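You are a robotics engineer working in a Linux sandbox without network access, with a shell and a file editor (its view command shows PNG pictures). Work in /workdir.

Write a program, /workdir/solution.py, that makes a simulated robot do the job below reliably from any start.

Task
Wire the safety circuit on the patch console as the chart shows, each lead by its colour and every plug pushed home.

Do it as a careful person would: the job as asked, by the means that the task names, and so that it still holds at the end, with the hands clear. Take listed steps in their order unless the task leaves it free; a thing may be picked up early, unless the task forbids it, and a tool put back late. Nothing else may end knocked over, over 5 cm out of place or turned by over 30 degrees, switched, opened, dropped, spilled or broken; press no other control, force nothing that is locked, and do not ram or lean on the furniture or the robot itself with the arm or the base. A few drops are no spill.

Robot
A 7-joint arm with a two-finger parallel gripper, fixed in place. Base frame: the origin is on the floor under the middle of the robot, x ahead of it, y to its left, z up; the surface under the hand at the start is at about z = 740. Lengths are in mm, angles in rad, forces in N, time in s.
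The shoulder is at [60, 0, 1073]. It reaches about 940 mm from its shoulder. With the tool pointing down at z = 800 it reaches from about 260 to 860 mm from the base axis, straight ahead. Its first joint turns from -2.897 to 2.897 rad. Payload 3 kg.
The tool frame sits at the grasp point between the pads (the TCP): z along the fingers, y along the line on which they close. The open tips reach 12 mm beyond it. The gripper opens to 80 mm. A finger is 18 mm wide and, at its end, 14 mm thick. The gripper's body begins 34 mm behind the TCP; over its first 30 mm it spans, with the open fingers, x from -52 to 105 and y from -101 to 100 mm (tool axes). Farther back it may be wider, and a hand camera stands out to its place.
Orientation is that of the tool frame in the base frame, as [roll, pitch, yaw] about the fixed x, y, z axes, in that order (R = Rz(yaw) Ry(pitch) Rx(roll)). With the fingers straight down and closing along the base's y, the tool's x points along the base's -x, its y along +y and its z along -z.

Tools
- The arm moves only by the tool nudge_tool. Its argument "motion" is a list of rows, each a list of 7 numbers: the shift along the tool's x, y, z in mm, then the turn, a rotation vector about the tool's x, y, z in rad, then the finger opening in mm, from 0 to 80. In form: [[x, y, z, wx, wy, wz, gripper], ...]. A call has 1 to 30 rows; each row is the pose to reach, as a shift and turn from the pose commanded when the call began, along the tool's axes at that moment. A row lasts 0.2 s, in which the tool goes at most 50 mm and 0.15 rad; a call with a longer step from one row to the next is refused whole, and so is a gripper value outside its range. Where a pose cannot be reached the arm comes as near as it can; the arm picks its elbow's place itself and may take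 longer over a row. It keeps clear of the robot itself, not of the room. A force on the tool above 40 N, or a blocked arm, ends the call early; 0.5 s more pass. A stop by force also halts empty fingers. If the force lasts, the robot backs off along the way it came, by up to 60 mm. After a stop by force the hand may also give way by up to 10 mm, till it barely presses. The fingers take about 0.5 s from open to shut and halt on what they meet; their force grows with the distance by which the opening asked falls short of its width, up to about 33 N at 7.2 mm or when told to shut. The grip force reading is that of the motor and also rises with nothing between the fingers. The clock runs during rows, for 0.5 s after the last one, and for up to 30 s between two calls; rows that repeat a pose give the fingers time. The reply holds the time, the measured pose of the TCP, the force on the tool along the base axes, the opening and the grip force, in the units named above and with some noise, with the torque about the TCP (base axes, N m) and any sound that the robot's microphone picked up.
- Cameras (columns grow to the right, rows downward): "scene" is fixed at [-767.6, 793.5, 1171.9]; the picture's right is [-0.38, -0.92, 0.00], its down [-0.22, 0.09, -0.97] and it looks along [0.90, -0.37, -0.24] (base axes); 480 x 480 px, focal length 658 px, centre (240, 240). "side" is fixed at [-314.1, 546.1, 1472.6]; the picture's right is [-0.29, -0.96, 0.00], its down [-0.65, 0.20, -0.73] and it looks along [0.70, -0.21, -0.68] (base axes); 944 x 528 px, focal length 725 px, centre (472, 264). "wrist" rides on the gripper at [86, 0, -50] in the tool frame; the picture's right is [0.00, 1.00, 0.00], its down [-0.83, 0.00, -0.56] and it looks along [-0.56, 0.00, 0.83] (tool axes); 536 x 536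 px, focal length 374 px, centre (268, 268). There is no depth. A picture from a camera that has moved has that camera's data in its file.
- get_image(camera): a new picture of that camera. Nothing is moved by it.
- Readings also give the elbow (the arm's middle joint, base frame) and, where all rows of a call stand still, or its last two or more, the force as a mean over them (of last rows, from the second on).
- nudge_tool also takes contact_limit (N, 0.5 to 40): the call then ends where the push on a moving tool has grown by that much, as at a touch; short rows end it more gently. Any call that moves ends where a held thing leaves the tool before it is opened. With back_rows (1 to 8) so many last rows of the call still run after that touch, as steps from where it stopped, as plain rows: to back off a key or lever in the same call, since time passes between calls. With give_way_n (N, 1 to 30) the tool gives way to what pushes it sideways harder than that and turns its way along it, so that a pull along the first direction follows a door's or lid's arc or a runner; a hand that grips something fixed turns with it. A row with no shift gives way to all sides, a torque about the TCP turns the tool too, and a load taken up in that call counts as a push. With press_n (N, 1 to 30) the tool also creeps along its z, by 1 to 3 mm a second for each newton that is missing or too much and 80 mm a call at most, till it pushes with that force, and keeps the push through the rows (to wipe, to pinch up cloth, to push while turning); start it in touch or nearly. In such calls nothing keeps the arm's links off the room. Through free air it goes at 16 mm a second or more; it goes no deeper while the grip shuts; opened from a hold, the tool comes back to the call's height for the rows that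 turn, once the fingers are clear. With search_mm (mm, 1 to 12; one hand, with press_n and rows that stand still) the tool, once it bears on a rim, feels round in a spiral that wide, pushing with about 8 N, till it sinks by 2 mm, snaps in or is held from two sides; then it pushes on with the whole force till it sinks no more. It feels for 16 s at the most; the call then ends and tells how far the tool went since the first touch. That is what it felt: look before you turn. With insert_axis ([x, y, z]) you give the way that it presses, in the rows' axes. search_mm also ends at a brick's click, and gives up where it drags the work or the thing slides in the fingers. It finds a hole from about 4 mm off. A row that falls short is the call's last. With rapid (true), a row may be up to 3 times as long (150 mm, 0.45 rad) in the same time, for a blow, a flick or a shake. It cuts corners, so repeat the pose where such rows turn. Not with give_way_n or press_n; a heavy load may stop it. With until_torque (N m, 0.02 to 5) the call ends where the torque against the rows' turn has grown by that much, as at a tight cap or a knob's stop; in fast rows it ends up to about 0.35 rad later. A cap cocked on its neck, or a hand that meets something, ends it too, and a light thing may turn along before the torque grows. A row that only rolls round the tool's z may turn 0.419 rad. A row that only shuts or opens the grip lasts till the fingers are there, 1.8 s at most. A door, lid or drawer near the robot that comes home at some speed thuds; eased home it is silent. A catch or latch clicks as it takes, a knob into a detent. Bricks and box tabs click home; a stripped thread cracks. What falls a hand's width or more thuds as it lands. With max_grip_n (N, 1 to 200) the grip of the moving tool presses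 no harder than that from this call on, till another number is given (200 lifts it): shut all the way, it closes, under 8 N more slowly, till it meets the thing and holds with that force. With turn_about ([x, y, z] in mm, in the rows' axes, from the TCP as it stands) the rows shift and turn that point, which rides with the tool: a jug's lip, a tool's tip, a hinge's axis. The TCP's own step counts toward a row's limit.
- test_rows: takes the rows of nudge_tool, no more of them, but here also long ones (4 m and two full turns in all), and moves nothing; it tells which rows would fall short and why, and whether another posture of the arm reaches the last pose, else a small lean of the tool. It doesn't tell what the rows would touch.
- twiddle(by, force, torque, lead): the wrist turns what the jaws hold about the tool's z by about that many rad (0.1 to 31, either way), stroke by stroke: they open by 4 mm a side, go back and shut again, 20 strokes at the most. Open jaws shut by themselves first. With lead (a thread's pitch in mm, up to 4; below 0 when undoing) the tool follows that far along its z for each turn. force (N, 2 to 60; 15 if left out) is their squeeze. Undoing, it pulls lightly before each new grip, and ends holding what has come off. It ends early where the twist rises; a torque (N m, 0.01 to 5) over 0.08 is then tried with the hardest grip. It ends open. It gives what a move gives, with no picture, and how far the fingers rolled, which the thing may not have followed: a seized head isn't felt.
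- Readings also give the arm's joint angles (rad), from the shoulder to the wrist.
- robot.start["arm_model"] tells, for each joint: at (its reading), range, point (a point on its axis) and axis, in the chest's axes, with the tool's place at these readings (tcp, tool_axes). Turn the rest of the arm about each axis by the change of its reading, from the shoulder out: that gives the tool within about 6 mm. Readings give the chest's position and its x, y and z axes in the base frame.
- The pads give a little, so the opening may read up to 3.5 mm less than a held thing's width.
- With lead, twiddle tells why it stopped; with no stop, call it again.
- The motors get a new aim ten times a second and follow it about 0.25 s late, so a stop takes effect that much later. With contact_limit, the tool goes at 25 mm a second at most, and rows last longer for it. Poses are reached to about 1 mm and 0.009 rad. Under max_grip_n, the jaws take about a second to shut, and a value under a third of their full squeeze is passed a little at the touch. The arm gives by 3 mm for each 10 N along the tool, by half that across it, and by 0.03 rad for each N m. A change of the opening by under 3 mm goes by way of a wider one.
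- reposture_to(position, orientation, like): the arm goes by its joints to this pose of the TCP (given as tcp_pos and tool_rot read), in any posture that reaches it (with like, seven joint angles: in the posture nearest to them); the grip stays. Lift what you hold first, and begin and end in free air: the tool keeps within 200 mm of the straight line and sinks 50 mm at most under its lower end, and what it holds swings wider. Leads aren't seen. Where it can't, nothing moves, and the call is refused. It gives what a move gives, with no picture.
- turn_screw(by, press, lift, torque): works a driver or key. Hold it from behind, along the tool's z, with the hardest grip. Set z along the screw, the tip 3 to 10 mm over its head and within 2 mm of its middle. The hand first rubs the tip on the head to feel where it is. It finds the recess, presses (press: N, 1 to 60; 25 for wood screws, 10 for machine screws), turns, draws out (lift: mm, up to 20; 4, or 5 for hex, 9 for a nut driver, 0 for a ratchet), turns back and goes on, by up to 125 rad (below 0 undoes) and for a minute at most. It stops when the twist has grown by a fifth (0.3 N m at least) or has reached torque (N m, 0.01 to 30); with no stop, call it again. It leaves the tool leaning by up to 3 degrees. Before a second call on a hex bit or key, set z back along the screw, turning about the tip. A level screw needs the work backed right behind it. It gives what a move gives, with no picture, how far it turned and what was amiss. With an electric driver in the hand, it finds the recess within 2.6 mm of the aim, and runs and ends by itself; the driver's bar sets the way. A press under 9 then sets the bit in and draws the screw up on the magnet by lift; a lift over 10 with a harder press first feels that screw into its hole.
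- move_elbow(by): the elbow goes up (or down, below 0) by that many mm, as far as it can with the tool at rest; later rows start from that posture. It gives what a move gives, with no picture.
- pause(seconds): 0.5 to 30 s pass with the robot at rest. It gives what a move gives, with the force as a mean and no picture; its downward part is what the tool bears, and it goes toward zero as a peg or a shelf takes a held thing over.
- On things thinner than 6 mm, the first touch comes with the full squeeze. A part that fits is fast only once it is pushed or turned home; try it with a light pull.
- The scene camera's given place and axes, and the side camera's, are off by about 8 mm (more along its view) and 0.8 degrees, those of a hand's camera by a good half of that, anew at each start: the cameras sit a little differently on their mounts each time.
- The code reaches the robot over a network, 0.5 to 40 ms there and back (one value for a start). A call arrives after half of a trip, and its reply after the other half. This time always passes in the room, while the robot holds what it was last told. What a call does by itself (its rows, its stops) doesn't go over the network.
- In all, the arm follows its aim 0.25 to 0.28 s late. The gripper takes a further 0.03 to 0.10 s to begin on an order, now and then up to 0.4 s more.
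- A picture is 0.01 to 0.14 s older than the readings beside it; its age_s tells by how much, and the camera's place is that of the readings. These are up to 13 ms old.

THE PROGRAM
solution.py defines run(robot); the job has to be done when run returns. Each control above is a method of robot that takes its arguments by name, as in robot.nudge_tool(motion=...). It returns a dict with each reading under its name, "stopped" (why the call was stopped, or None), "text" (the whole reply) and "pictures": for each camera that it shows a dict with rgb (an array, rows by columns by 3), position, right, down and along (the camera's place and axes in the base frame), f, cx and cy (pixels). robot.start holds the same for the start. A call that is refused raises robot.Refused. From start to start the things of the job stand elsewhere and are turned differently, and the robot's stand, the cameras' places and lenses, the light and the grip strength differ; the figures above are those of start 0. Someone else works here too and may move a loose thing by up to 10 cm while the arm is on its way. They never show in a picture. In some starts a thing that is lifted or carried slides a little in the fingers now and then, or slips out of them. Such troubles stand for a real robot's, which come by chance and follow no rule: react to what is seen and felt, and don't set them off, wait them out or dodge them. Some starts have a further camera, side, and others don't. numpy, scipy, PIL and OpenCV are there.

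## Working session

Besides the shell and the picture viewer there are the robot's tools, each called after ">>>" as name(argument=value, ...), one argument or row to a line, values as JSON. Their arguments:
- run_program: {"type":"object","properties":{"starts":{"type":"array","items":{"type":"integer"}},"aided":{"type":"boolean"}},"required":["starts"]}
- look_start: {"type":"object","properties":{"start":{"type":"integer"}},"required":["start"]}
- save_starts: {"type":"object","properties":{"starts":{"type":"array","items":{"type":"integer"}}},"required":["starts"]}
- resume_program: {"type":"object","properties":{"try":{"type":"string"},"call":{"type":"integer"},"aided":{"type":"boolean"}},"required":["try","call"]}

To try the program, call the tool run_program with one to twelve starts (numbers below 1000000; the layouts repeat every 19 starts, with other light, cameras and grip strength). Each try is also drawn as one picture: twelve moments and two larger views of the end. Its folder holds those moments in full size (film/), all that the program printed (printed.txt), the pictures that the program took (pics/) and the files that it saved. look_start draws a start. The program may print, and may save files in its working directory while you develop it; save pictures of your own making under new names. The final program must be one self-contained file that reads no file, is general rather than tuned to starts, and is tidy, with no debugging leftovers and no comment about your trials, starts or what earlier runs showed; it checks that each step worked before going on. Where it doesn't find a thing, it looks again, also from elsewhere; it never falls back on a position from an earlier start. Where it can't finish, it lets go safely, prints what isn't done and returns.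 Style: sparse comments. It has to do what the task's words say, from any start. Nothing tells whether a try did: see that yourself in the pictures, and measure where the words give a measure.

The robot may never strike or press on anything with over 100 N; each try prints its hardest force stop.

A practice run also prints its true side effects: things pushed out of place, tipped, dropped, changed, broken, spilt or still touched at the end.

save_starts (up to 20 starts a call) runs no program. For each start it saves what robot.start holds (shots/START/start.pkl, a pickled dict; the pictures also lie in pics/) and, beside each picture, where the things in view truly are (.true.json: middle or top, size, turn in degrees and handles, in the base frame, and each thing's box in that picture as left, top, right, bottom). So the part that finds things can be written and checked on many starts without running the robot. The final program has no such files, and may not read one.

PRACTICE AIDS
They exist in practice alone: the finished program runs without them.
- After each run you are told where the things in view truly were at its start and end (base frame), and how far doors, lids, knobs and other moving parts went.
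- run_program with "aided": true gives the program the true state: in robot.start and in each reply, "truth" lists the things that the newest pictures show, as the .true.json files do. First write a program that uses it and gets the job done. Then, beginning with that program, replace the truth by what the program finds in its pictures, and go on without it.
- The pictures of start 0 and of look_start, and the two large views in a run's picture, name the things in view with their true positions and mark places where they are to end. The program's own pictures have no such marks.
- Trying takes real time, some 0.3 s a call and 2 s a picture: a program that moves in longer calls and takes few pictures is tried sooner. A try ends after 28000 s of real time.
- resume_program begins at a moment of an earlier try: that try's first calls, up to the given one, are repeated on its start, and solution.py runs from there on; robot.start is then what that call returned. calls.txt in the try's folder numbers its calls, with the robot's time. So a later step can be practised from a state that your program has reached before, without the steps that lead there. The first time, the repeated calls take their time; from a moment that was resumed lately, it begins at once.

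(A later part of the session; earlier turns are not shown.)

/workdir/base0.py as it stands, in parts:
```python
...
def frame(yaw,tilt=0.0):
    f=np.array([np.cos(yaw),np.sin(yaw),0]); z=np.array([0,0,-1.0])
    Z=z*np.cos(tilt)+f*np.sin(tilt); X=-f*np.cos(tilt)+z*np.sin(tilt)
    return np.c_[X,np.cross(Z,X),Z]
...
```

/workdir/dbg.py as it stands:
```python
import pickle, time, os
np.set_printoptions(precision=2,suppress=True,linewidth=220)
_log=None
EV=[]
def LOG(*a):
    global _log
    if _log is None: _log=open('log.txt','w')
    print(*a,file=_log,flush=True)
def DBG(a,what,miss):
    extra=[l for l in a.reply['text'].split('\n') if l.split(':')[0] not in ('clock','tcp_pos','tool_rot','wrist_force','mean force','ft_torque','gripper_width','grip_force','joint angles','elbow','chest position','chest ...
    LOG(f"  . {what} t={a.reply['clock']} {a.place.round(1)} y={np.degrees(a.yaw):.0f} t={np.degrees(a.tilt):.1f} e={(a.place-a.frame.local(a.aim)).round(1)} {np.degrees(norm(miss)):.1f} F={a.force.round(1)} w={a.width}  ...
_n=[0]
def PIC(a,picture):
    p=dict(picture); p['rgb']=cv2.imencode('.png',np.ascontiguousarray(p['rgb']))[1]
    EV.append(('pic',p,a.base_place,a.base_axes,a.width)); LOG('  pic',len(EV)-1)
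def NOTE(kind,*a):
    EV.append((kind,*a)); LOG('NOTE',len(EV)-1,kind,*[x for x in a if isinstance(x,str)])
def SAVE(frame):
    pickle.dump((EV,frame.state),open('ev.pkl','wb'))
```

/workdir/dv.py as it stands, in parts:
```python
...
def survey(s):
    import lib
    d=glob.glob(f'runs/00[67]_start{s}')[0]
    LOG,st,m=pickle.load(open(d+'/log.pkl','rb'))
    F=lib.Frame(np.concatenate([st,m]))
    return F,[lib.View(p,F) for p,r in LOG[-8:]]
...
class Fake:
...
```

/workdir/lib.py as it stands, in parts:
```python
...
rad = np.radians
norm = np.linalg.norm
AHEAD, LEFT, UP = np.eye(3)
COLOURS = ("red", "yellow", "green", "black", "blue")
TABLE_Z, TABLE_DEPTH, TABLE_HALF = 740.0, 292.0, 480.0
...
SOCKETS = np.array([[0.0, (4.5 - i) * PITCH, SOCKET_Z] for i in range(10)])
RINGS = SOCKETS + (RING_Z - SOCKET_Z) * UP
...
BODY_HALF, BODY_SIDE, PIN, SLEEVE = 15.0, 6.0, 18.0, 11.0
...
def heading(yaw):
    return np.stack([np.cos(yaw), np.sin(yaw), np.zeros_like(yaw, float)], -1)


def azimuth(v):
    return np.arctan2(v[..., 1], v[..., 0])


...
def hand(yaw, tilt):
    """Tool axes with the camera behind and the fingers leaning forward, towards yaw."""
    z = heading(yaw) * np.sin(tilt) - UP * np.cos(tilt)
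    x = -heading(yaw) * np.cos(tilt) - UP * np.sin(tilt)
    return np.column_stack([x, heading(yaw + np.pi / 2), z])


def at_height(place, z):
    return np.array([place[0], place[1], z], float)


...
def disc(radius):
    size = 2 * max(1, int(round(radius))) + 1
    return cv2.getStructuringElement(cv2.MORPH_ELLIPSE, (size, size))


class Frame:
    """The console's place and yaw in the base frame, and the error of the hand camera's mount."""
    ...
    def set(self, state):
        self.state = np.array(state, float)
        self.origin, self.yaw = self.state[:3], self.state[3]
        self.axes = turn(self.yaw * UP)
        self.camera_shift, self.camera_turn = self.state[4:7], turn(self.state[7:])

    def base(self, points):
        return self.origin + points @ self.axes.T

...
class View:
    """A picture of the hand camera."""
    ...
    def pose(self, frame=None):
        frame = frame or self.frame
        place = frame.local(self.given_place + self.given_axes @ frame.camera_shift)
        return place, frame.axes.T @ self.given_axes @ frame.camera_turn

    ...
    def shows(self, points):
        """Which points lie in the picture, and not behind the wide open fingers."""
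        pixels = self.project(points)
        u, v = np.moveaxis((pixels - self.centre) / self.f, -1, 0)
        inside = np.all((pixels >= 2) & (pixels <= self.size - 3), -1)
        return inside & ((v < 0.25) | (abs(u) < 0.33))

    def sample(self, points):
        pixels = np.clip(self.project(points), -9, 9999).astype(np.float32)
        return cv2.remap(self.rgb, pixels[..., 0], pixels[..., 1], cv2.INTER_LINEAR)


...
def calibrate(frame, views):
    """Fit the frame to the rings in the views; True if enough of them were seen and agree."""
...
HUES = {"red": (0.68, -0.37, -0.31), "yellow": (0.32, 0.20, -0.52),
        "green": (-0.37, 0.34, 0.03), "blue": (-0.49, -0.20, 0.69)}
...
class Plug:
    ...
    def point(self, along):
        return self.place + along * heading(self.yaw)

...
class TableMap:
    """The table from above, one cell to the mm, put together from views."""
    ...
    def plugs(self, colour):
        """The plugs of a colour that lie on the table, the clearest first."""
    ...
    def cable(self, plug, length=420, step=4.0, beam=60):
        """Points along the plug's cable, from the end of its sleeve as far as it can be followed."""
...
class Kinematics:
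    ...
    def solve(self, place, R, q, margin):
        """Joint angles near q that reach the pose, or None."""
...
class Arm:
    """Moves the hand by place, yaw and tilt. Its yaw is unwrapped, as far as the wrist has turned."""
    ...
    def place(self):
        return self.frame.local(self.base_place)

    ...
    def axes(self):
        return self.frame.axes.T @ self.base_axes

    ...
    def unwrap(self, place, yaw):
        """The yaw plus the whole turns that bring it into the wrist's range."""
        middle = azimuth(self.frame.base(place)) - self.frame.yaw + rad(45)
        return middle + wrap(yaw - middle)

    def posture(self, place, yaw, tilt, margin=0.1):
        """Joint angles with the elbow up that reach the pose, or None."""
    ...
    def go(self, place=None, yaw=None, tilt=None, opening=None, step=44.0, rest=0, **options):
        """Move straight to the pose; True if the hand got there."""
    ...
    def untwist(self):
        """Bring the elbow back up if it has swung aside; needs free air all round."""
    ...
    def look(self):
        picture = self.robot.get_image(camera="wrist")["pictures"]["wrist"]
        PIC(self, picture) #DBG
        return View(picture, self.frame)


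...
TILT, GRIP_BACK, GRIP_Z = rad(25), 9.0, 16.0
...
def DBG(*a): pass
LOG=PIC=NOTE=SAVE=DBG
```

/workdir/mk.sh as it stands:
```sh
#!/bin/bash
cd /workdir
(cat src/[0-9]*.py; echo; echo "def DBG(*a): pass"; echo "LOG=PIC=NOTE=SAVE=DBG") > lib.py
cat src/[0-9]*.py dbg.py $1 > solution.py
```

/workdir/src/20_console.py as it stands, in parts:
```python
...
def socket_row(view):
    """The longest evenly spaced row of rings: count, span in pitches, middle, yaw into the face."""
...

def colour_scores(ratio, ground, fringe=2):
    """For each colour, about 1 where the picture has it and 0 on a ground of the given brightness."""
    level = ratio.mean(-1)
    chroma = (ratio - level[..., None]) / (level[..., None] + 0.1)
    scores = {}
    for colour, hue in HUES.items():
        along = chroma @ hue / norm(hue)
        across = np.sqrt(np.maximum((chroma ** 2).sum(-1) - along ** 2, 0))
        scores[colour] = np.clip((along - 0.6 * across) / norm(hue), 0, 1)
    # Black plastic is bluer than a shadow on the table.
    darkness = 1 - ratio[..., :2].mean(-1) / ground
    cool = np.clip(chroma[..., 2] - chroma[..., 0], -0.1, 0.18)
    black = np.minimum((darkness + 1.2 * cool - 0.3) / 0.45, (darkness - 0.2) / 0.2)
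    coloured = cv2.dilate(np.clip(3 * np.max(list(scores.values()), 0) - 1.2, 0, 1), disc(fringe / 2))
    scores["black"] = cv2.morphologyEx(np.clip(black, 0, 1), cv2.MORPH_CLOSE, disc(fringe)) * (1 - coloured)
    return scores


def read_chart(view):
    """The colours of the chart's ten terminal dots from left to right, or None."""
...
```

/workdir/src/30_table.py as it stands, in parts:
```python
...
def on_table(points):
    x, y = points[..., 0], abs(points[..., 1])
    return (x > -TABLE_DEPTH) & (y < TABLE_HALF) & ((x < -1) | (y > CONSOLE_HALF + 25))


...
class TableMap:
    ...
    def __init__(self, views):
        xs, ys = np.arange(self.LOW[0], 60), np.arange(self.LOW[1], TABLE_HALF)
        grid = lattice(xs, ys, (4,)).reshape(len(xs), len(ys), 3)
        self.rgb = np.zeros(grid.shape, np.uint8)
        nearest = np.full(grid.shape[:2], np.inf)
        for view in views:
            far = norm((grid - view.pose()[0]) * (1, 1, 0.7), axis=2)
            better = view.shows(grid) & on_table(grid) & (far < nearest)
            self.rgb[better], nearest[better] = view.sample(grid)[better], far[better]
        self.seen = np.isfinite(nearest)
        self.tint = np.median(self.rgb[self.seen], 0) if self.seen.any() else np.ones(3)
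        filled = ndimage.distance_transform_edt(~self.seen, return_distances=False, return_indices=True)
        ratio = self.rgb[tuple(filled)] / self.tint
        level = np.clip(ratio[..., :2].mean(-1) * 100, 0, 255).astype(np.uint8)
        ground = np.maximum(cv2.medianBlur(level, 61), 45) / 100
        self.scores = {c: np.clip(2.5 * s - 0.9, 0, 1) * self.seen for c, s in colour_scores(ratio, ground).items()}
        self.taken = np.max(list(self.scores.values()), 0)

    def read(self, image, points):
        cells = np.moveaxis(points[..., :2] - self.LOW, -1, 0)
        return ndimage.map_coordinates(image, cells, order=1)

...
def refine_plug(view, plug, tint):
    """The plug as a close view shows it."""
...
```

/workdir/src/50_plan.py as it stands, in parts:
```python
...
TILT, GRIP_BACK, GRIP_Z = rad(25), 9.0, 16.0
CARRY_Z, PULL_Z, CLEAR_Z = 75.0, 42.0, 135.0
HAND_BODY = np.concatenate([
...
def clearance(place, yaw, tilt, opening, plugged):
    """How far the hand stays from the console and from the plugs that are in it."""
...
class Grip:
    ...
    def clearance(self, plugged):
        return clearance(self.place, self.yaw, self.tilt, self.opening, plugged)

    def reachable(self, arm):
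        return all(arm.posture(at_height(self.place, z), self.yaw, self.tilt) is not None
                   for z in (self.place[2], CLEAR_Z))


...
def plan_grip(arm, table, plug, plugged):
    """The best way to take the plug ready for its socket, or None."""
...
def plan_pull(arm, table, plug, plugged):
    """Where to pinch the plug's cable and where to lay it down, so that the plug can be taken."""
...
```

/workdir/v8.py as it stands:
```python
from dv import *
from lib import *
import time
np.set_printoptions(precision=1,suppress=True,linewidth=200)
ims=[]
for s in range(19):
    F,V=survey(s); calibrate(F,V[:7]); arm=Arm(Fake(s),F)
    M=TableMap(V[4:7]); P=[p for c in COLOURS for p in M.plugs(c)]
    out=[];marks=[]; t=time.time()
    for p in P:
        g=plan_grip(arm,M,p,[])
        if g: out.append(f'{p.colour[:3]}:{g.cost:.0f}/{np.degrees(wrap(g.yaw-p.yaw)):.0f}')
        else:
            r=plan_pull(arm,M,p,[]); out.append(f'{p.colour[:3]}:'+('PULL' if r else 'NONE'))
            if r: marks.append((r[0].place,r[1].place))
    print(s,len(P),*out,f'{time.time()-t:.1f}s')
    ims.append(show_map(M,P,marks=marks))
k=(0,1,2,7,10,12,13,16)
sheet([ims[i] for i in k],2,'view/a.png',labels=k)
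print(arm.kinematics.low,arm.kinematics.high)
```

View /workdir/view/a.png

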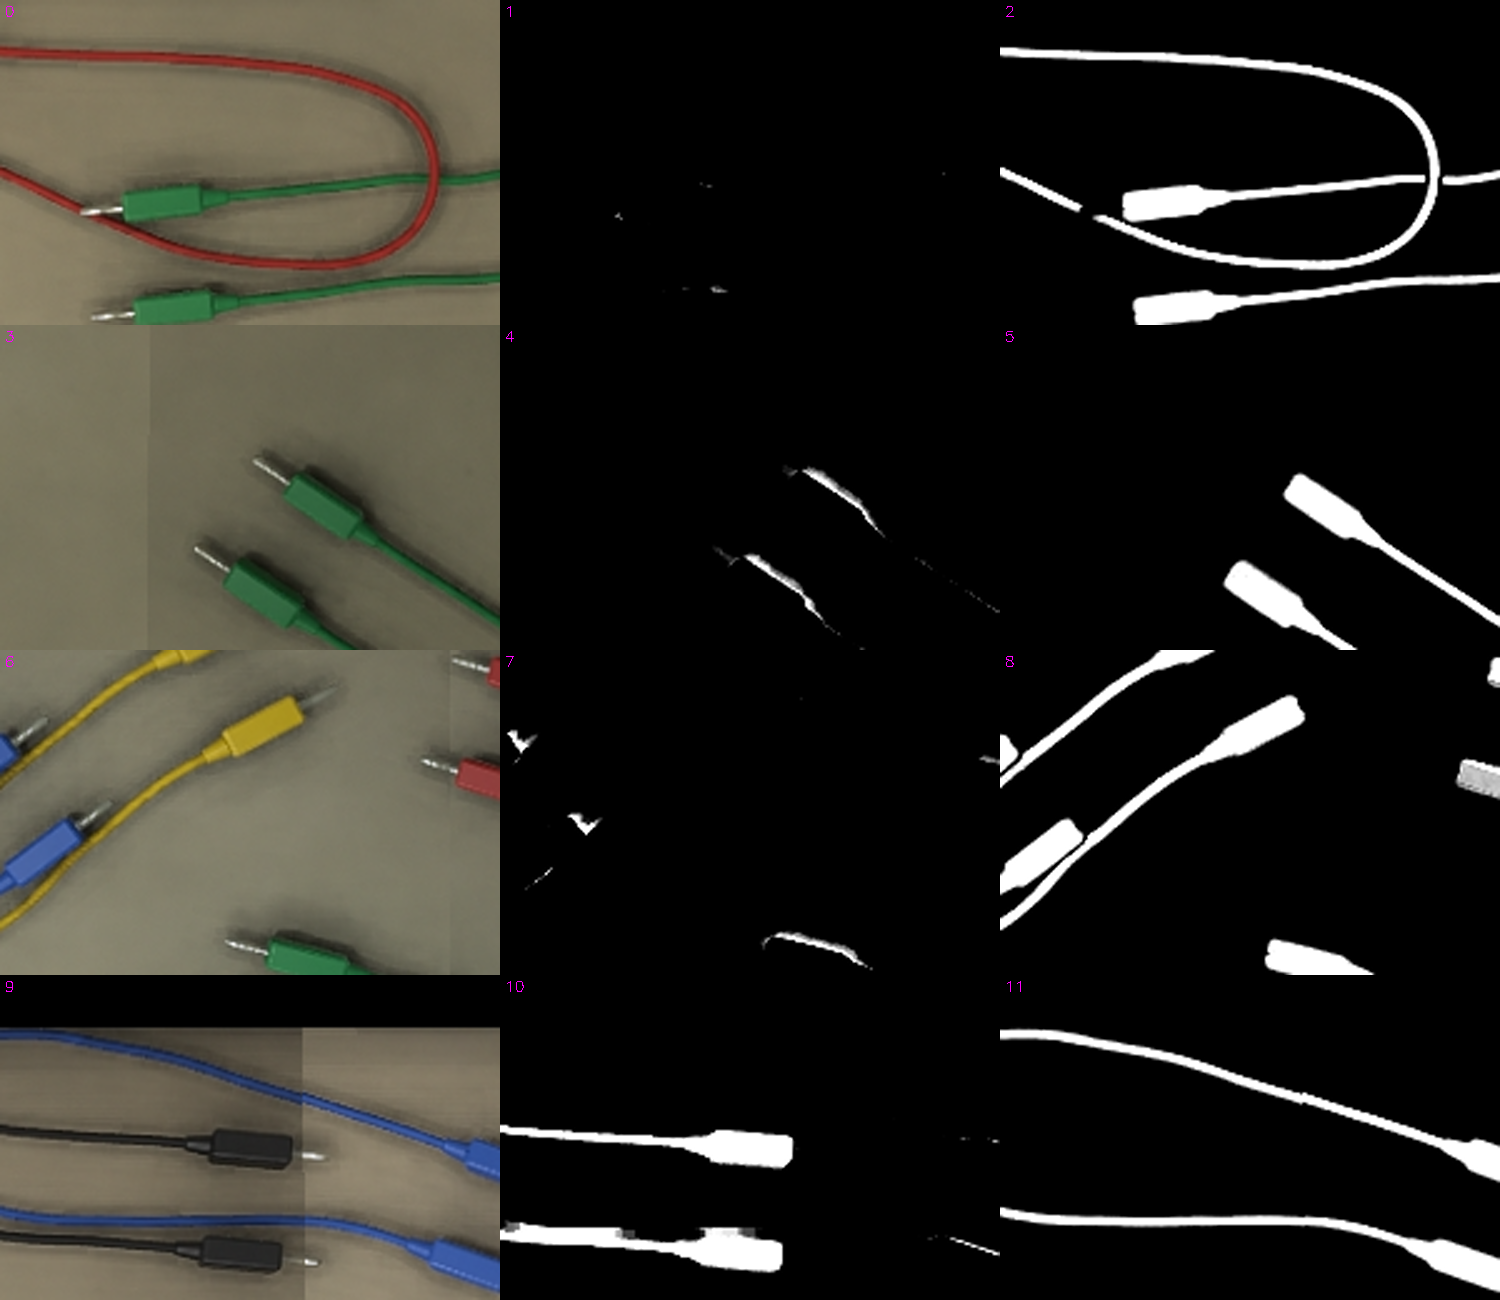

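```bash
cd /workdir && cat > v10.py <<'E'
from dv import *
from lib import *
np.set_printoptions(precision=2,suppress=True,linewidth=200)
X=[];Y=[]
for s in range(19):
    F,V=survey(s); calibrate(F,V[:7]); M=TableMap(V[4:7])
    P=M.plugs('black')[:2]; CB=[M.cable(p) for p in P]
    for v in V[4:7]:
        m=TableMap([v]); ratio=m.rgb/M.tint
        filled = ndimage.distance_transform_edt(~m.seen, return_distances=False, return_indices=True); ratio=ratio[tuple(filled)]
        ground=np.maximum(cv2.medianBlur(np.clip(ratio[...,:2].mean(-1)*100,0,255).astype(np.uint8),61),35)/100
        lev=ratio.mean(-1); ch=(ratio-lev[...,None])/(lev[...,None]+0.1)
        f=np.stack([1-ratio[...,:2].mean(-1)/ground,ch[...,2]-ch[...,0],ch[...,1],norm(ch,axis=-1)],-1)
        def draw(r1,r2):
            k=np.zeros(m.seen.shape,np.uint8)
            for p,c in zip(P,CB):
                cv2.polylines(k,[np.ascontiguousarray((c[:,:2]-m.LOW).round().astype(np.int32)[:,::-1])],False,1,r1)
                cv2.polylines(k,[np.ascontiguousarray((np.array([p.point(-9),p.point(9)])[:,:2]-m.LOW).round().astype(np.int32)[:,::-1])],False,1,r2)
            return k>0
        col=cv2.dilate(np.max([m.scores[c] for c in HUES],0),disc(1))>0.3
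        pos=draw(1,7)&m.seen&~col; neg=~draw(16,40)&m.seen&~col&(f[...,0]>0.2)
        X+=[f[pos],f[neg]];Y+=[np.ones(pos.sum()),np.zeros(neg.sum())]
X=np.concatenate(X);Y=np.concatenate(Y)
im=np.zeros((500,700,3),np.float32)
for y,c in((1,2),(0,0)):
    H=np.histogram2d(X[Y==y,0],X[Y==y,1],bins=(100,140),range=((0,1),(-0.25,0.45)))[0]
    im[...,c]=cv2.resize(np.log1p(H)/np.log1p(H).max(),None,fx=5,fy=5,interpolation=0)
im[...,1]=0
for c in np.arange(-0.2,0.45,0.1): im[:,int((c+0.25)*1000),1]=0.6
for d in np.arange(0,1,0.1): im[int(d*500),:,1]=0.6
cv2.imwrite('view/a.png',(im*255).astype(np.uint8))
F,V=survey(0); arm=Arm(Fake(0),F)
for z in (16,135): print(arm.posture(np.array([-123,95,z]),rad(-90),TILT))
p=np.array([-123,95,16.]); t=F.base(p); 
for swing in (0,0.8,-0.8):
    roll = azimuth(t) - F.yaw - arm.unwrap(p, rad(-90))
    seed = np.array([azimuth(t) + 1.2 * swing, 0.5, -swing, 2.3, 0, 0.6, roll]); print(seed,arm.kinematics.solve(t,F.axes@hand(rad(-90),TILT),seed,0.1))
E
python v10.py; head -30 runs/005_start0/printed.txt | cut -c1-220
```

```text
[ 2.11  0.68 -0.77  2.42  0.22  0.48  1.98]
None
[1.   0.5  0.   2.3  0.   0.6  1.78] [ 2.11  0.68 -0.77  2.42  0.22  0.48  1.98]
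[ 1.96  0.5  -0.8   2.3   0.    0.6   1.78] [ 2.11  0.68 -0.77  2.42  0.22  0.48  1.98]
[0.04 0.5  0.8  2.3  0.   0.6  1.78] [ 2.11  0.68 -0.77  2.42  0.22  0.48  1.97]
 t 2.0 [  0.78  15.06 148.  ] err [ 0.59 -0.51 -2.  ] [ 0.09 -0.    0.18] None [-0.4, -0.1, 0.4] 0.1 25.8 []
 t 2.9 [  0.42  14.28 120.  ] err [-0.21 -0.81 -2.  ] [-0.09  0.11 -0.1 ] None [0.6, -0.1, 0.1] 0.1 25.5 []
top t 4.6 [ -0.    15.56 116.2 ] err [ 0.39  0.39 11.2 ] [-0.09  0.11 -0.1 ] stopped in row 6: the force on the tool changed by as much as was asked; the commanded pose now lies on the row's line, as far along as the too
 t 5.6 [  0.21  15.2  150.6 ] err [ 0.29 -0.01  0.6 ] [-0.09  0.17 -0.1 ] None [0.1, 0.2, -0.5] 0.1 25.5 []
 t 6.9 [  -0.35 -101.75  149.6 ] err [-1.49 -0.99 -0.4 ] [-0.09  0.17 -0.1 ] None [0.2, -0.2, -0.5] 30.0 0.0 []
noise t 7.8 [   0.49 -101.75  149.4 ] err [-0.98 -1.61 -0.65] [-0.09  0.17 -0.1 ] None [0.1, 1.0, -0.4] 30.0 0.0 []
noise t 8.8 [   0.49 -101.75  149.4 ] err [-1.05 -1.67 -0.62] [-0.09  0.17 -0.1 ] None [0.2, 1.8, 0.4] 30.0 0.1 []
noise t 9.7 [   0.49 -101.75  149.4 ] err [-1.15 -1.65 -0.61] [-0.09  0.17 -0.1 ] None [0.2, -0.3, 0.3] 30.0 0.0 []
noise t 10.6 [   0.49 -101.75  149.4 ] err [-1.17 -1.66 -0.7 ] [-0.09  0.17 -0.1 ] None [-0.1, 0.4, 0.7] 30.0 0.0 []
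noise t 11.6 [  -0.85 -100.97  150.6 ] err [-1.66 -0.18  0.45] [-0.09  0.17 -0.1 ] None [-0.9, -0.4, 0.1] 30.0 0.0 []
noise t 12.5 [   0.14 -100.83  149.6 ] err [-0.88 -0.87 -0.54] [-0.09  0.11 -0.1 ] None [-0.7, -0.4, -0.1] 30.0 0.2 []
noise t 13.4 [ -0.14 -99.56 150.6 ] err [-0.19  0.26  0.56] [-0.09  0.17 -0.1 ] None [-1.0, 0.3, -1.2] 30.0 0.1 []
noise t 14.3 [ -0.21 -99.63 150.5 ] err [-0.34  0.19  0.51] [-0.09  0.17 -0.1 ] None [-0.1, 0.0, -0.7] 30.0 0.0 []
noise t 15.3 [ -0.14 -99.56 150.5 ] err [-0.33  0.25  0.51] [-0.09  0.17 -0.1 ] None [0.2, 0.7, -0.4] 30.0 0.0 []
noise t 16.2 [ -0.14 -99.56 150.5 ] err [-0.32  0.17  0.44] [-0.09  0.17 -0.1 ] None [-0.3, -0.3, 0.8] 30.0 0.1 []
noise t 17.1 [ -0.14 -99.56 150.5 ] err [-0.36  0.06  0.72] [-0.09  0.17 -0.1 ] None [0.0, -0.6, 1.0] 30.0 0.0 []
noise t 18.1 [  -1.2  -100.06  150.5 ] err [-1.17  0.51  0.69] [-0.09  0.17 -0.1 ] None [-0.2, -0.4, -0.4] 30.0 0.1 []
noise t 19.0 [ -0.07 -99.77 149.6 ] err [-0.38 -0.29 -0.14] [-0.09  0.11 -0.1 ] None [0.6, -0.8, -0.5] 30.0 0.1 []
noise t 19.9 [ -0.99 -99.98 149.7 ] err [-1.13  0.38  0.2 ] [-0.09  0.17 -0.1 ] None [-0.3, 0.1, 0.5] 30.0 0.1 []
noise t 20.8 [ -0.99 -99.98 149.6 ] err [-0.93  0.16  0.15] [-0.09  0.17 -0.1 ] None [0.9, 0.0, -0.3] 30.0 0.0 []
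noise t 21.8 [ -0.99 -99.98 149.6 ] err [-0.85  0.4   0.  ] [-0.09  0.17 -0.1 ] None [0.1, 0.2, 0.4] 30.0 0.1 []
noise t 22.7 [  -0.64 -101.05  149.7 ] err [-1.09 -0.56  0.25] [-0.09  0.17 -0.1 ] None [-0.3, 0.9, -0.5] 30.0 0.1 []
noise t 23.6 [  -0.71 -101.12  149.6 ] err [-1.28 -0.45  0.41] [-0.09  0.17 -0.1 ] None [-0.2, -0.6, 0.1] 30.0 0.1 []
noise t 24.6 [  -0.64 -101.05  149.6 ] err [-1.16 -0.74  0.36] [-0.09  0.17 -0.1 ] None [-0.9, 0.1, -0.1] 30.0 0.0 []
noise t 25.5 [  -0.71 -101.12  149.6 ] err [-1.37 -0.5   0.5 ] [-0.09  0.17 -0.1 ] None [-0.1, 0.2, 0.4] 30.0 0.0 []
noise t 26.4 [  -0.42 -101.96  148.5 ] err [-1.17 -0.98  0.13] [-0.09  0.11 -0.1 ] None [-0.5, 0.7, 0.4] 30.0 0.1 []
noise t 27.3 [  -1.63 -102.6   148.4 ] err [-1.5  -0.68  0.26] [-0.09  0.17 -0.1 ] None [-1.1, 0.4, -0.3] 30.0 0.0 []
noise t 28.3 [  -2.47 -103.03  147.5 ] err [-1.55 -0.62 -0.17] [-0.09  0.11 -0.1 ] None [-0.1, 0.0, 0.8] 30.0 0.1 []
noise t 29.2 [  -2.97 -102.11  147.4 ] err [-1.32 -0.6  -0.45] [-0.09  0.11 -0.1 ] None [-0.4, -0.3, 0.3] 30.0 0.0 []
noise t 30.1 [  -1.41 -101.54  147.4 ] err [-0.48 -0.59 -0.68] [-0.09  0.11 -0.1 ] None [0.4, 0.4, -0.3] 30.0 0.1 []
```

View /workdir/view/a.png

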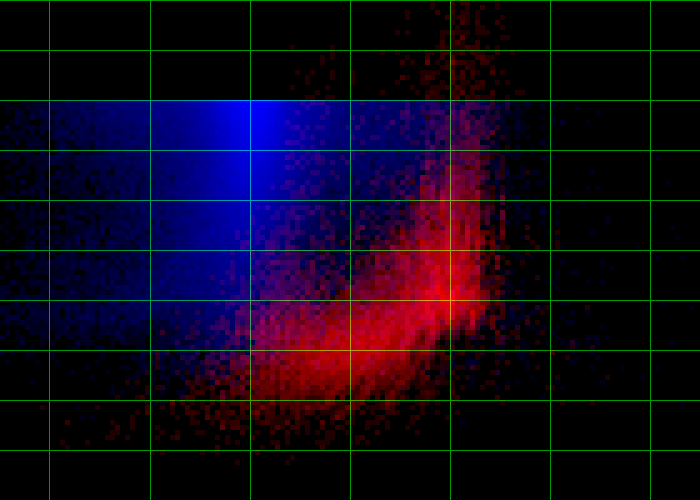

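```bash
cd /workdir && tail -42 runs/005_start0/printed.txt | cut -c1-330; tail -32 runs/005_start0/solution.py
```

```text
noise t 48.7 [  3.68 -93.48 156.1 ] err [-2.58 -0.12 -0.96] [-0.09  0.11 -0.1 ] None [-0.1, 0.2, 0.2] 30.0 0.1 []
noise t 49.6 [  4.31 -83.23 153.3 ] err [-2.29  0.37 -1.48] [-0.09  0.11 -0.1 ] None [0.9, -0.5, 0.9] 30.0 0.1 []
noise t 50.6 [ 11.1  -85.91 144.5 ] err [-1.49 -0.55 -2.39] [-0.02  0.23  0.01] None [-0.2, 0.1, 0.3] 30.0 0.0 []
noise t 51.5 [ 13.29 -80.61 153.9 ] err [-1.75 -0.46 -1.03] [-0.09  0.23 -0.1 ] None [-0.2, 0.1, 0.2] 30.0 0.1 []
noise t 52.4 [ 16.55 -70.43 149.6 ] err [-1.01  0.97 -1.98] [-0.09  0.11 -0.1 ] None [-0.4, 0.2, -0.3] 30.0 0.0 []
noise t 53.4 [ 26.59 -71.28 148.5 ] err [-0.76  0.63 -0.49] [-0.09  0.11 -0.1 ] None [0.3, 0.3, 0.0] 30.0 0.0 []
 t 57.1 [ -92.77 -123.89   80.4 ] err [0.6  0.27 0.4 ] [-0.1  -0.13 -0.01] None [0.24, 0.23, 0.02] 30.0 0.1 []
 t 58.2 [ -92.42 -125.23   24.5 ] err [-0.1  -0.93 -0.5 ] [-0.05 -0.08  0.09] None [-0.3, -0.1, -0.3] 30.0 0.0 []
  fix t 59.2 [ -93.97 -124.66   25.7 ] err [-0.91 -0.35  0.2 ] [-0.05 -0.08  0.09] None [-1.2, 0.1, -0.5] 30.0 0.0 []
  fix t 60.1 [ -92.49 -124.03   24.1 ] err [-0.21 -0.38 -0.7 ] [-0.05 -0.08  0.09] None [0.2, -0.3, -0.5] 30.0 0.1 []
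  fix t 61.0 [ -93.27 -124.38   25.3 ] err [-0.32 -0.1  -0.4 ] [-0.05 -0.08  0.09] None [-0.9, 0.3, -0.2] 30.0 0.0 []
  fix t 62.0 [ -93.2  -124.45   25.3 ] err [-0.42  0.07 -0.1 ] [-0.05 -0.08  0.09] None [0.0, -0.1, 0.3] 30.0 0.1 []
 t 62.9 [ -93.2  -124.31   15.  ] err [-0.    0.27 -1.  ] [-0.05 -0.08  0.09] None [0.6, 0.4, -0.2] 30.0 0.0 []
  fix t 63.8 [ -92.77 -125.44   16.2 ] err [-0.51 -0.55 -0.5 ] [-0.05 -0.08  0.09] None [-0.2, -0.5, 0.3] 30.0 0.0 []
  fix t 64.8 [ -93.27 -124.38   15.  ] err [-0.61 -0.28 -1.2 ] [-0.05 -0.08  0.09] None [-0.3, -0.8, 0.2] 30.0 0.1 []
  fix t 65.7 [ -93.13 -124.52   16.1 ] err [-0.72 -0.2  -0.8 ] [-0.05 -0.08  0.09] None [-0.3, 0.2, 0.9] 30.0 0.1 []
 t 67.4 [ -93.13 -124.52   16.  ] err [-0.72 -0.2  -0.9 ] [-0.05 -0.08  0.09] None [0.01, 0.06, 0.03] 11.3 33.0 []
 t 68.8 [ -92.7  -123.81   89.9 ] err [ 0.7   0.27 -0.1 ] [-0.05 -0.08  0.09] None [-0.24, -0.4, 0.52] 11.3 32.6 []
 t 72.4 [-72.27 -71.28  61.2 ] err [-1.09 -0.71  1.2 ] [-0.25 -0.02 -0.09] None [0.0, 0.12, -0.04] 11.3 32.7 []
 t 73.5 [-71.7  -48.93  49.5 ] err [-1.15 -1.58 -0.5 ] [-0.25 -0.02 -0.09] None [0.05, 0.83, -0.37] 11.3 32.6 []
  fix t 74.5 [-71.77 -45.61  50.5 ] err [-0.01 -0.76 -0.3 ] [-0.25 -0.02 -0.09] None [0.0, 0.2, -1.1] 11.3 32.9 []
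  fix t 75.4 [-72.83 -47.94  50.3 ] err [-1.26 -0.83 -0.3 ] [-0.25 -0.02 -0.09] None [0.8, 0.6, 0.5] 11.3 32.9 []
  fix t 76.3 [-72.05 -46.6   50.2 ] err [-1.02 -0.51 -0.4 ] [-0.25 -0.02 -0.09] None [-0.5, 0.5, -0.2] 11.3 33.1 []
  fix t 77.2 [-72.05 -46.6   50.2 ] err [-0.77 -0.19 -0.5 ] [-0.25 -0.02 -0.09] None [-0.8, -0.8, -0.3] 11.3 33.0 []
  fix t 78.2 [-71.56 -47.38  50.2 ] err [-0.73 -0.77 -0.6 ] [-0.25 -0.02 -0.09] None [0.7, 0.5, 0.6] 11.3 33.1 []
  fix t 79.1 [-72.12 -46.53  51.1 ] err [-0.48 -0.34  0.2 ] [-0.25 -0.02 -0.09] None [0.0, 0.4, 0.3] 11.3 33.0 []
in t 80.1 [-72.2 -43.2  51. ] err [0.41 0.64 0.1 ] [-0.25 -0.02 -0.09] None [0.2, -0.1, -0.6] 11.3 33.2 []
in t 81.0 [-71.91 -41.79  51.  ] err [0.19 0.03 0.1 ] [-0.25 -0.02 -0.09] None [-0.6, 0.2, -0.7] 11.3 32.9 []
in t 82.0 [-72.48 -41.22  51.2 ] err [-1.22 -0.59  0.3 ] [-0.18 -0.08  0.06] None [-3.6, -0.4, 0.6] 11.3 32.9 []
in t 82.9 [-72.76 -38.96  51.5 ] err [-1.24 -0.2   0.6 ] [-0.01 -0.02  0.17] None [-3.2, 1.2, 0.4] 11.3 33.4 []
in t 83.8 [-72.97 -37.05  51.5 ] err [-1.45 -0.11  0.6 ] [-0.04  0.21  0.11] None [-3.7, -1.6, 2.3] 11.3 33.0 []
in t 84.7 [-73.11 -34.65  51.6 ] err [-1.27  0.27  0.7 ] [-0.04  0.21  0.11] None [-2.8, -0.5, 2.3] 11.3 33.1 []
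in t 85.7 [-72.97 -32.95  51.4 ] err [-1.38 -0.04  0.5 ] [-0.04  0.21  0.11] None [-2.5, -0.6, 2.8] 11.3 32.8 []
in t 86.6 [-72.9  -32.03  51.6 ] err [-2.09 -0.86  0.7 ] [-0.15  0.21  0.11] None [-3.3, -2.9, 3.7] 11.3 32.9 []
in t 87.5 [-73.11 -30.55  51.6 ] err [-2.61 -1.07  0.7 ] [-0.15  0.1   0.11] None [-4.8, -3.7, 3.9] 11.2 33.1 []
in t 88.5 [-72.97 -30.12  51.6 ] err [-3.62 -2.29  0.7 ] [-0.13 -0.02  0.17] None [-8.7, -5.6, 4.9] 11.2 33.1 []
in t 89.4 [-73.04 -27.51  51.9 ] err [-3.24 -1.8   1.  ] [-0.18 -0.13  0.06] None [-6.7, -4.3, 2.5] 11.2 33.3 []
in t 90.3 [-72.83 -25.74  52.  ] err [-3.25 -2.11  1.1 ] [-0.13 -0.08  0.17] None [-6.7, -5.0, 2.6] 11.2 33.1 ['heard: snap']
in t 91.2 [-72.83 -25.74  51.9 ] err [-4.66 -3.53  1.  ] [-0.19 -0.08  0.17] None [-10.1, -8.8, 4.4] 11.2 33.0 []
 t 93.2 [-72.83 -25.74  52.  ] err [-4.66 -3.53  1.1 ] [-0.14 -0.08  0.27] None [-0.15, 0.05, 0.06] 24.1 0.0 []
 t 94.4 [-72.62 -45.75  76.3 ] err [-0.99 -0.15  0.4 ] [-0.14 -0.08  0.27] None [-0.35, -0.51, 0.23] 24.1 0.0 []
 t 96.2 [ -71.56 -119.5   120.  ] err [0.66 0.04 0.  ] [-0.09  0.4   0.13] None [0.04, -0.82, 0.09] 80.0 0.0 []
    a=Arm(robot)
    def settle(p,tol=.4,n=6):
        for i in range(n):
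            e=p-a.p
            if np.linalg.norm(e)<tol: break
            a.move(a.cp+e,hold=1,say='  fix')
    a.move(P(0,15,150),frame(yaw,0),hold=0,grip=0)
    a.move(P(0,15,122))
    a.move(P(0,15,105),step=1.5,contact_limit=2,say='top')
    a.move(P(0,15,150))
    a.move(P(0,-100,150),grip=30)
    rs=np.random.RandomState(0); E=[]
    for s in (.1,.3,1,3,10):
        for i in range(10):
            d=rs.randn(3); d*=s/np.linalg.norm(d); p0=a.p; a.move(a.cp+d,hold=1,say='noise'); E.append(np.r_[d,a.p-p0-d,a.p-a.cp])
    np.save('E.npy',E)
    T=rad(25)
    a.move(P(-93,-124.5,80),frame(yaw-rad(90),T),hold=2); a.shot(tag='pre')
    a.move(P(-93,-124.5,25),hold=1); settle(P(-93,-124.5,25)); a.shot(tag='pre2')
    a.move(P(-93,-124.5,16),hold=1); settle(P(-93,-124.5,15.7),.5)
    a.move(grip=0,hold=4); a.shot(tag='grasp')
    a.move(P(-93,-124.5,90),hold=2); a.shot(tag='lift'); a.shot('side')
    a.move(P(-72,-70,60),frame(yaw,T),hold=2); a.shot(tag='front')
    a.move(P(-72,-47,50),hold=2); settle(P(-72,-47,50.3)); a.shot(tag='near'); a.shot('side')
    for y in range(-45,-19,2):
        a.move(a.cp+2*n,hold=1,say='in')
        if np.linalg.norm(a.d['wrist_force'])>22: break
    a.shot(tag='in'); a.shot('side')
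    a.move(grip=24,hold=3); a.shot(tag='open')
    a.move(a.cp-n*25+Z*25,hold=2); a.shot(tag='away')
    a.move(P(-72,-120,120),frame(yaw,rad(0)),grip=80,hold=2); a.shot(tag='away'); a.shot('side')
    a.save()
```

```bash
cd /workdir && python - <<'E'
s=open('src/20_console.py').read()
a=s.index("    cool = np.clip("); b=s.index("    return scores\n\n\ndef read_chart")
s=s[:a]+'''    cool = np.clip(chroma[..., 2] - chroma[..., 0], -0.2, 0.2)
    coloured = cv2.dilate(np.clip(3 * np.max(list(scores.values()), 0) - 1.2, 0, 1), disc(fringe))
    scores["black"] = np.clip(0.56 + 2 * (darkness + 2 * cool - 0.66), 0, 1) * (1 - coloured)
'''+s[b:]
s=s.replace("fringe=2)","fringe=1)")
open('src/20_console.py','w').write(s)
s=open('src/30_table.py').read()
s=s.replace("55), 8)","55), 4)")
a=s.index("        self.rgb = np.zeros(grid"); b=s.index("    def read(self, image")
s=s[:a]+'''        seen = np.array([view.shows(grid) & on_table(grid) for view in views])
        pictures = np.array([view.sample(grid) for view in views])
        self.seen = seen.any(0)
        self.tint = np.median(pictures[seen], 0) if seen.any() else np.ones(3)
        far = [np.where(shown, norm(grid - view.pose()[0], axis=2), np.inf) for view, shown in zip(views, seen)]
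        nearest = np.argmin(far, 0)
        ratio, ground = np.ones(grid.shape), np.ones(grid.shape[:2])
        for k in np.flatnonzero(seen.any((1, 2))):
            filled = ndimage.distance_transform_edt(~seen[k], return_distances=False, return_indices=True)
            part, own = pictures[k][tuple(filled)] / self.tint, nearest == k
            level = np.clip(part[..., :2].mean(-1) * 100, 0, 255).astype(np.uint8)
            ratio[own], ground[own] = part[own], np.maximum(cv2.medianBlur(level, 51), 35)[own] / 100
        self.scores = {c: np.clip(2.5 * s - 0.9, 0, 1) * self.seen for c, s in colour_scores(ratio, ground).items()}
        self.taken = np.max(list(self.scores.values()), 0)
        self.rgb = np.clip(ratio * self.tint * self.seen[..., None], 0, 255).astype(np.uint8) #DBG

'''+s[b:]
open('src/30_table.py','w').write(s)
s=open('src/50_plan.py').read()
s=s.replace('''        return all(arm.posture(at_height(self.place, z), self.yaw, self.tilt) is not None
                   for z in (self.place[2], CLEAR_Z))''','''        poses = (self.place[2], self.tilt), (LOW_Z, self.tilt), (CLEAR_Z, LOOK_TILT)
        return all(arm.posture(at_height(self.place, z), self.yaw, tilt) is not None for z, tilt in poses)''')
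s=s.replace("CARRY_Z, PULL_Z, CLEAR_Z = 75.0, 42.0, 135.0","LOOK_TILT, CARRY_TILT = rad(5), rad(14)\nPULL_Z, LOW_Z, CARRY_Z, CLEAR_Z = 42.0, 62.0, 78.0, 130.0")
open('src/50_plan.py','w').write(s)
E
cat > src/60_job.py <<'E'
class Trouble(Exception):
    """A step that didn't work out."""


class Job:
    def __init__(self, robot):
        self.frame = Frame()
        self.arm = Arm(robot, self.frame)
        self.chart = None
        self.plugged = set()
        self.table = None

    def look_from(self, place, yaw, tilt):
        self.arm.go(place, yaw, tilt, opening=80, rest=1)
        return self.arm.look()

    def find_console(self):
        view = View(self.arm.robot.start["pictures"]["wrist"], self.frame)
        sweep = azimuth(self.arm.place) + rad(np.array([0, 35, -35, 70, -70, 105, -105]))
        for yaw in sweep:
            for _ in range(3):
                count, span, middle, facing = socket_row(view)
                if count >= 8 and span == len(RINGS) - 1:
                    self.frame.set([*middle[:2], TABLE_Z, facing, *np.zeros(6)])
                    return
                if count < 5:
                    break
                view = self.look_from(middle - 190 * heading(facing) + 340 * UP, facing, rad(8))
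            view = self.look_from(400 * heading(yaw) + 390 * UP, yaw, rad(8))
        raise Trouble("the console wasn't found")

    def study_console(self):
        """Read the chart, and measure the console and the camera's mount from several sides."""
        views = []
        for x, y, z in ((-110, 0, 440), (-70, -70, 420), (-70, 70, 420), (-30, 0, 400), (-150, 0, 470)):
            views.append(self.look_from((x, y, z), 0, rad(22)))
            self.chart = read_chart(views[-1])
            if self.chart:
                break
        else:
            raise Trouble("the chart couldn't be read")
        for shift in (0, 25):
            for x, y, z, yaw, tilt in ((-110, 110, 170, -25, 10), (-75, 0, 120, 0, 18), (-110, -110, 170, 25, 10)):
                views.append(self.look_from((x - shift, y, z + shift), rad(yaw), rad(tilt)))
            above = self.look_down()
            if calibrate(self.frame, views + above):
                self.table = TableMap(above)
                return
        raise Trouble("the sockets couldn't be measured")

    def look_down(self):
        sides = (-220, 0, 220) if self.arm.place[1] < 0 else (220, 0, -220)
        views = []
        for y in sides:
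            views.append(self.look_from((-112, y, 290), 0, rad(-20)))
            if y == 0:
                self.arm.untwist()
        return views

    def rise(self):
        self.arm.go(at_height(self.arm.place, max(self.arm.place[2], LOW_Z + 10)))
        self.arm.go(at_height(self.arm.place, CLEAR_Z + 20), tilt=LOOK_TILT)

    def settle(self, place, yaw, tilt, within):
        for _ in range(4):
            self.arm.go(place, yaw, tilt, rest=1)
            if norm((self.arm.place - place) * (0.6, 1, 1)) < within:
                return True
        return norm(self.arm.place - place) < 2 * within

    def hover(self, grip):
        if not self.arm.go(at_height(grip.place, CLEAR_Z), grip.yaw, LOOK_TILT, opening=80, rest=1):
            raise Trouble("out of reach")

    def close_on(self, grip):
        arm = self.arm
        if not (arm.go(at_height(grip.place, LOW_Z), grip.yaw, grip.tilt, opening=grip.opening)
                and self.settle(grip.place + 15 * UP, grip.yaw, grip.tilt, 1.2)):
            raise Trouble("the way down is blocked")
        arm.go(grip.place, step=3, rest=1, contact_limit=6)
        arm.grip(0)

    def pull(self, grip, down):
        arm = self.arm
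        self.hover(grip)
        self.close_on(grip)
        arm.look() #DBG
        if arm.width > 1.2:
            arm.go(at_height(arm.place, PULL_Z), step=15)
            arm.go(at_height(down.place, PULL_Z), down.yaw, down.tilt, step=20)
            arm.look() #DBG
            arm.go(down.place, step=12)
        arm.grip(down.opening)
        self.rise()

    def take(self, plug, grip):
        arm = self.arm
        self.hover(grip)
        seen = refine_plug(arm.look(), plug, self.table.tint)
        NOTE("refined", plug.__dict__, seen.__dict__, f"{seen.place - plug.place} {np.degrees(seen.yaw - plug.yaw):.1f} {seen.score:.2f}") #DBG
        if seen.score < 0.4 or norm(seen.place - plug.place) > 8:
            raise Trouble("the plug has moved")
        grip = Grip(at_height(seen.point(-GRIP_BACK), grip.place[2]), grip.yaw, grip.tilt, grip.opening)
        self.close_on(grip)
        if not 10 < arm.width < 12.6:
            raise Trouble("the plug isn't square in the fingers")
        return arm.place[2] - BODY_SIDE

    def carry(self, place):
        arm = self.arm
        arm.go(at_height(arm.place, CARRY_Z), step=20)
        yaw0, p0 = arm.yaw, arm.place
        turned = arm.unwrap(place, 0)
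        if any(clearance(p0 + t * (place - p0), yaw0 + t * (turned - yaw0), CARRY_TILT, 12, self.plugged) < 4
               for t in np.linspace(0, 1, 12)):
            arm.go((min(p0[0], -130), p0[1], CARRY_Z), step=25)
            arm.go((-130, place[1], CARRY_Z), 0, CARRY_TILT, step=25)
        if not arm.go(place, 0, CARRY_TILT, step=25):
            raise Trouble("the way to the socket is blocked")

    def insert(self, index, drop):
        arm = self.arm
        home = SOCKETS[index] + (-BODY_HALF - GRIP_BACK, 0, drop)
        self.carry(at_height(home - 75 * AHEAD, CARRY_Z))
        arm.go(home + (-45, 0, 12), 0, TILT, step=20, rest=1)
        arm.look() #DBG
        self.settle(home - (PIN + 6) * AHEAD, 0, TILT, 0.7)
        arm.look() #DBG
        if arm.width < 9:
            raise Trouble("the plug has slipped out")
        arm.heard = ""
        arm.go(arm.place + 13 * AHEAD, step=2, rest=1, contact_limit=8)
        if arm.place[0] < home[0] - PIN + 3.5:
            NOTE("search") #DBG
            arm.go(rest=3, press_n=12, search_mm=5, insert_axis=(AHEAD @ arm.axes).tolist())
        arm.go(arm.place + (home[0] + 8 - arm.place[0]) * AHEAD, step=2, rest=1, contact_limit=20)
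        NOTE("pushed", f"{arm.place - home} {arm.heard}") #DBG
        if "snap" not in arm.heard:
            arm.go(arm.place - 30 * AHEAD, step=10)
            raise Trouble("the plug didn't snap home")
        arm.grip(24)
        self.plugged.add(index)
        arm.go(arm.place + (-22, 0, 25), step=15)
        self.rise()

    def let_go(self):
        """Lay down whatever is held, away from the console, and lift the hand."""
        arm = self.arm
        if arm.opening == 0 and arm.width > 1.2 and arm.place[2] > 25:
            arm.go((min(arm.place[0], -130), arm.place[1], arm.place[2]), step=20)
            arm.go(at_height(arm.place, 38), step=20)
            arm.go(at_height(arm.place, GRIP_Z + 3), step=4, contact_limit=6)
        arm.grip(max(arm.opening, arm.width + 10))
        self.rise()

    def socket_for(self, plug, loose):
        free = [i for i, colour in enumerate(self.chart) if colour == plug.colour and i not in self.plugged]
        mates = [other for other in loose if other.colour == plug.colour and other is not plug]
        if len(free) == 2 and mates:
            pins = heading(plug.yaw) + heading(mates[0].yaw)
            return free[0] if np.cross(pins, plug.place - mates[0].place)[2] > 0 else free[1]
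        return min(free, key=lambda i: abs(SOCKETS[i][1] - plug.place[1]))

    def step(self):
        table, arm = self.table, self.arm
        wanted = [colour for i, colour in enumerate(self.chart) if i not in self.plugged]
        loose = [plug for colour in COLOURS for plug in table.plugs(colour)[:wanted.count(colour)]]
        grips = [plan_grip(arm, table, plug, self.plugged) for plug in loose]
        LOG("loose", [(p.colour, p.place[:2].round().tolist(), round(np.degrees(p.yaw)), round(p.score, 2), g and round(g.cost)) for p, g in zip(loose, grips)]) #DBG
        stuck = [p for p, g in zip(loose, grips) if g is None]
        ready = [(p, g) for p, g in zip(loose, grips) if g is not None]
        near = [p for p in stuck if p.place[0] > -120]
        for plug in sorted(near or ([] if ready else stuck), key=lambda p: p.place[0]):
            pull = plan_pull(arm, table, plug, self.plugged)
            if pull:
                NOTE("pull", table.rgb, [p.__dict__ for p in loose], [pull[0].place, pull[1].place], plug.colour, str(pull)) #DBG
                return self.pull(*pull)
        if not ready:
            NOTE("none", table.rgb, [p.__dict__ for p in loose], []) #DBG
            raise Trouble("no plug can be taken")
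        plug, grip = min(ready, key=lambda r: r[1].cost - 0.5 * r[0].place[0])
        index = self.socket_for(plug, loose)
        NOTE("take", table.rgb, [p.__dict__ for p in loose], [grip.place, SOCKETS[index]], plug.colour, str(grip)) #DBG
        self.insert(index, self.take(plug, grip))

    def wire(self):
        self.find_console()
        self.study_console()
        troubles = 0
        for _ in range(30):
            try:
                self.step()
            except Trouble as trouble:
                print(trouble) #DBG
                NOTE("trouble", str(trouble)) #DBG
                troubles += 1
                self.let_go()
            self.table = TableMap(self.look_down())
            if len(self.plugged) == len(SOCKETS) or troubles > 3:
                break
        NOTE("end", self.table.rgb, [], []) #DBG
        print(sorted(self.plugged), _) #DBG


def run(robot):
    job = Job(robot)
    try:
        job.wire()
    finally:
        SAVE(job.frame) #DBG
E
./mk.sh; python v8.py | cut -c1-150
```

```text
0 10 red:PULL red:PULL yel:NONE yel:8/-8 gre:0/0 gre:0/0 bla:PULL bla:PULL blu:0/0 blu:8/8 1.7s
1 9 red:PULL red:PULL yel:0/0 yel:0/0 gre:0/0 gre:0/0 bla:PULL blu:PULL blu:PULL 0.8s
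2 10 red:PULL red:0/0 yel:0/0 yel:0/0 gre:1/0 gre:0/0 bla:PULL bla:PULL blu:2/0 blu:19/0 0.5s
3 10 red:25/-24 red:PULL yel:75/16 yel:0/0 gre:2/0 gre:NONE bla:PULL bla:PULL blu:1/0 blu:PULL 2.1s
4 10 red:0/0 red:0/0 yel:0/0 yel:0/0 gre:1/0 gre:5/0 bla:PULL bla:NONE blu:5/0 blu:49/24 0.2s
5 10 red:PULL red:0/0 yel:0/0 yel:0/0 gre:0/0 gre:1/0 bla:PULL bla:PULL blu:0/0 blu:0/0 0.6s
6 10 red:PULL red:PULL yel:17/-16 yel:0/0 gre:1/0 gre:0/0 bla:0/0 bla:PULL blu:9/0 blu:PULL 0.8s
7 10 red:0/0 red:17/-16 yel:134/-16 yel:105/0 gre:0/0 gre:6/0 bla:PULL bla:PULL blu:0/0 blu:0/0 0.4s
8 10 red:PULL red:PULL yel:0/0 yel:0/0 gre:0/0 gre:0/0 bla:PULL bla:PULL blu:PULL blu:PULL 1.1s
9 10 red:PULL red:PULL yel:7/0 yel:0/0 gre:6/0 gre:1/0 bla:17/16 bla:0/0 blu:0/0 blu:22/0 0.4s
10 10 red:PULL red:PULL yel:0/0 yel:0/0 gre:0/0 gre:0/0 bla:PULL bla:PULL blu:8/8 blu:10/0 0.8s
11 10 red:PULL red:26/-24 yel:PULL yel:8/8 gre:NONE gre:NONE bla:PULL bla:PULL blu:0/0 blu:0/0 2.5s
12 10 red:0/0 red:26/-24 yel:PULL yel:10/0 gre:0/0 gre:PULL bla:PULL bla:PULL blu:0/0 blu:0/0 1.0s
13 10 red:PULL red:PULL yel:0/0 yel:0/0 gre:0/0 gre:5/0 bla:PULL bla:PULL blu:106/0 blu:120/0 0.8s
14 10 red:PULL red:27/-24 yel:0/0 yel:PULL gre:79/0 gre:91/0 bla:PULL bla:PULL blu:0/0 blu:0/0 0.9s
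15 10 red:PULL red:PULL yel:8/8 yel:102/0 gre:0/0 gre:0/0 bla:PULL bla:PULL blu:0/0 blu:0/0 0.7s
16 10 red:0/0 red:0/0 yel:0/0 yel:8/8 gre:2/0 gre:7/0 bla:PULL bla:NONE blu:101/0 blu:104/0 0.4s
17 10 red:PULL red:0/0 yel:0/0 yel:0/0 gre:0/0 gre:6/0 bla:PULL bla:PULL blu:PULL blu:0/0 0.6s
18 10 red:PULL red:PULL yel:8/-8 yel:0/0 gre:NONE gre:0/0 bla:PULL bla:NONE blu:37/24 blu:8/8 1.6s
[-2.9 -1.7 -2.9  0.1 -2.9 -0.6 -3.6] [2.9 1.7 2.9 3.  2.9 3.1 2.1]
```

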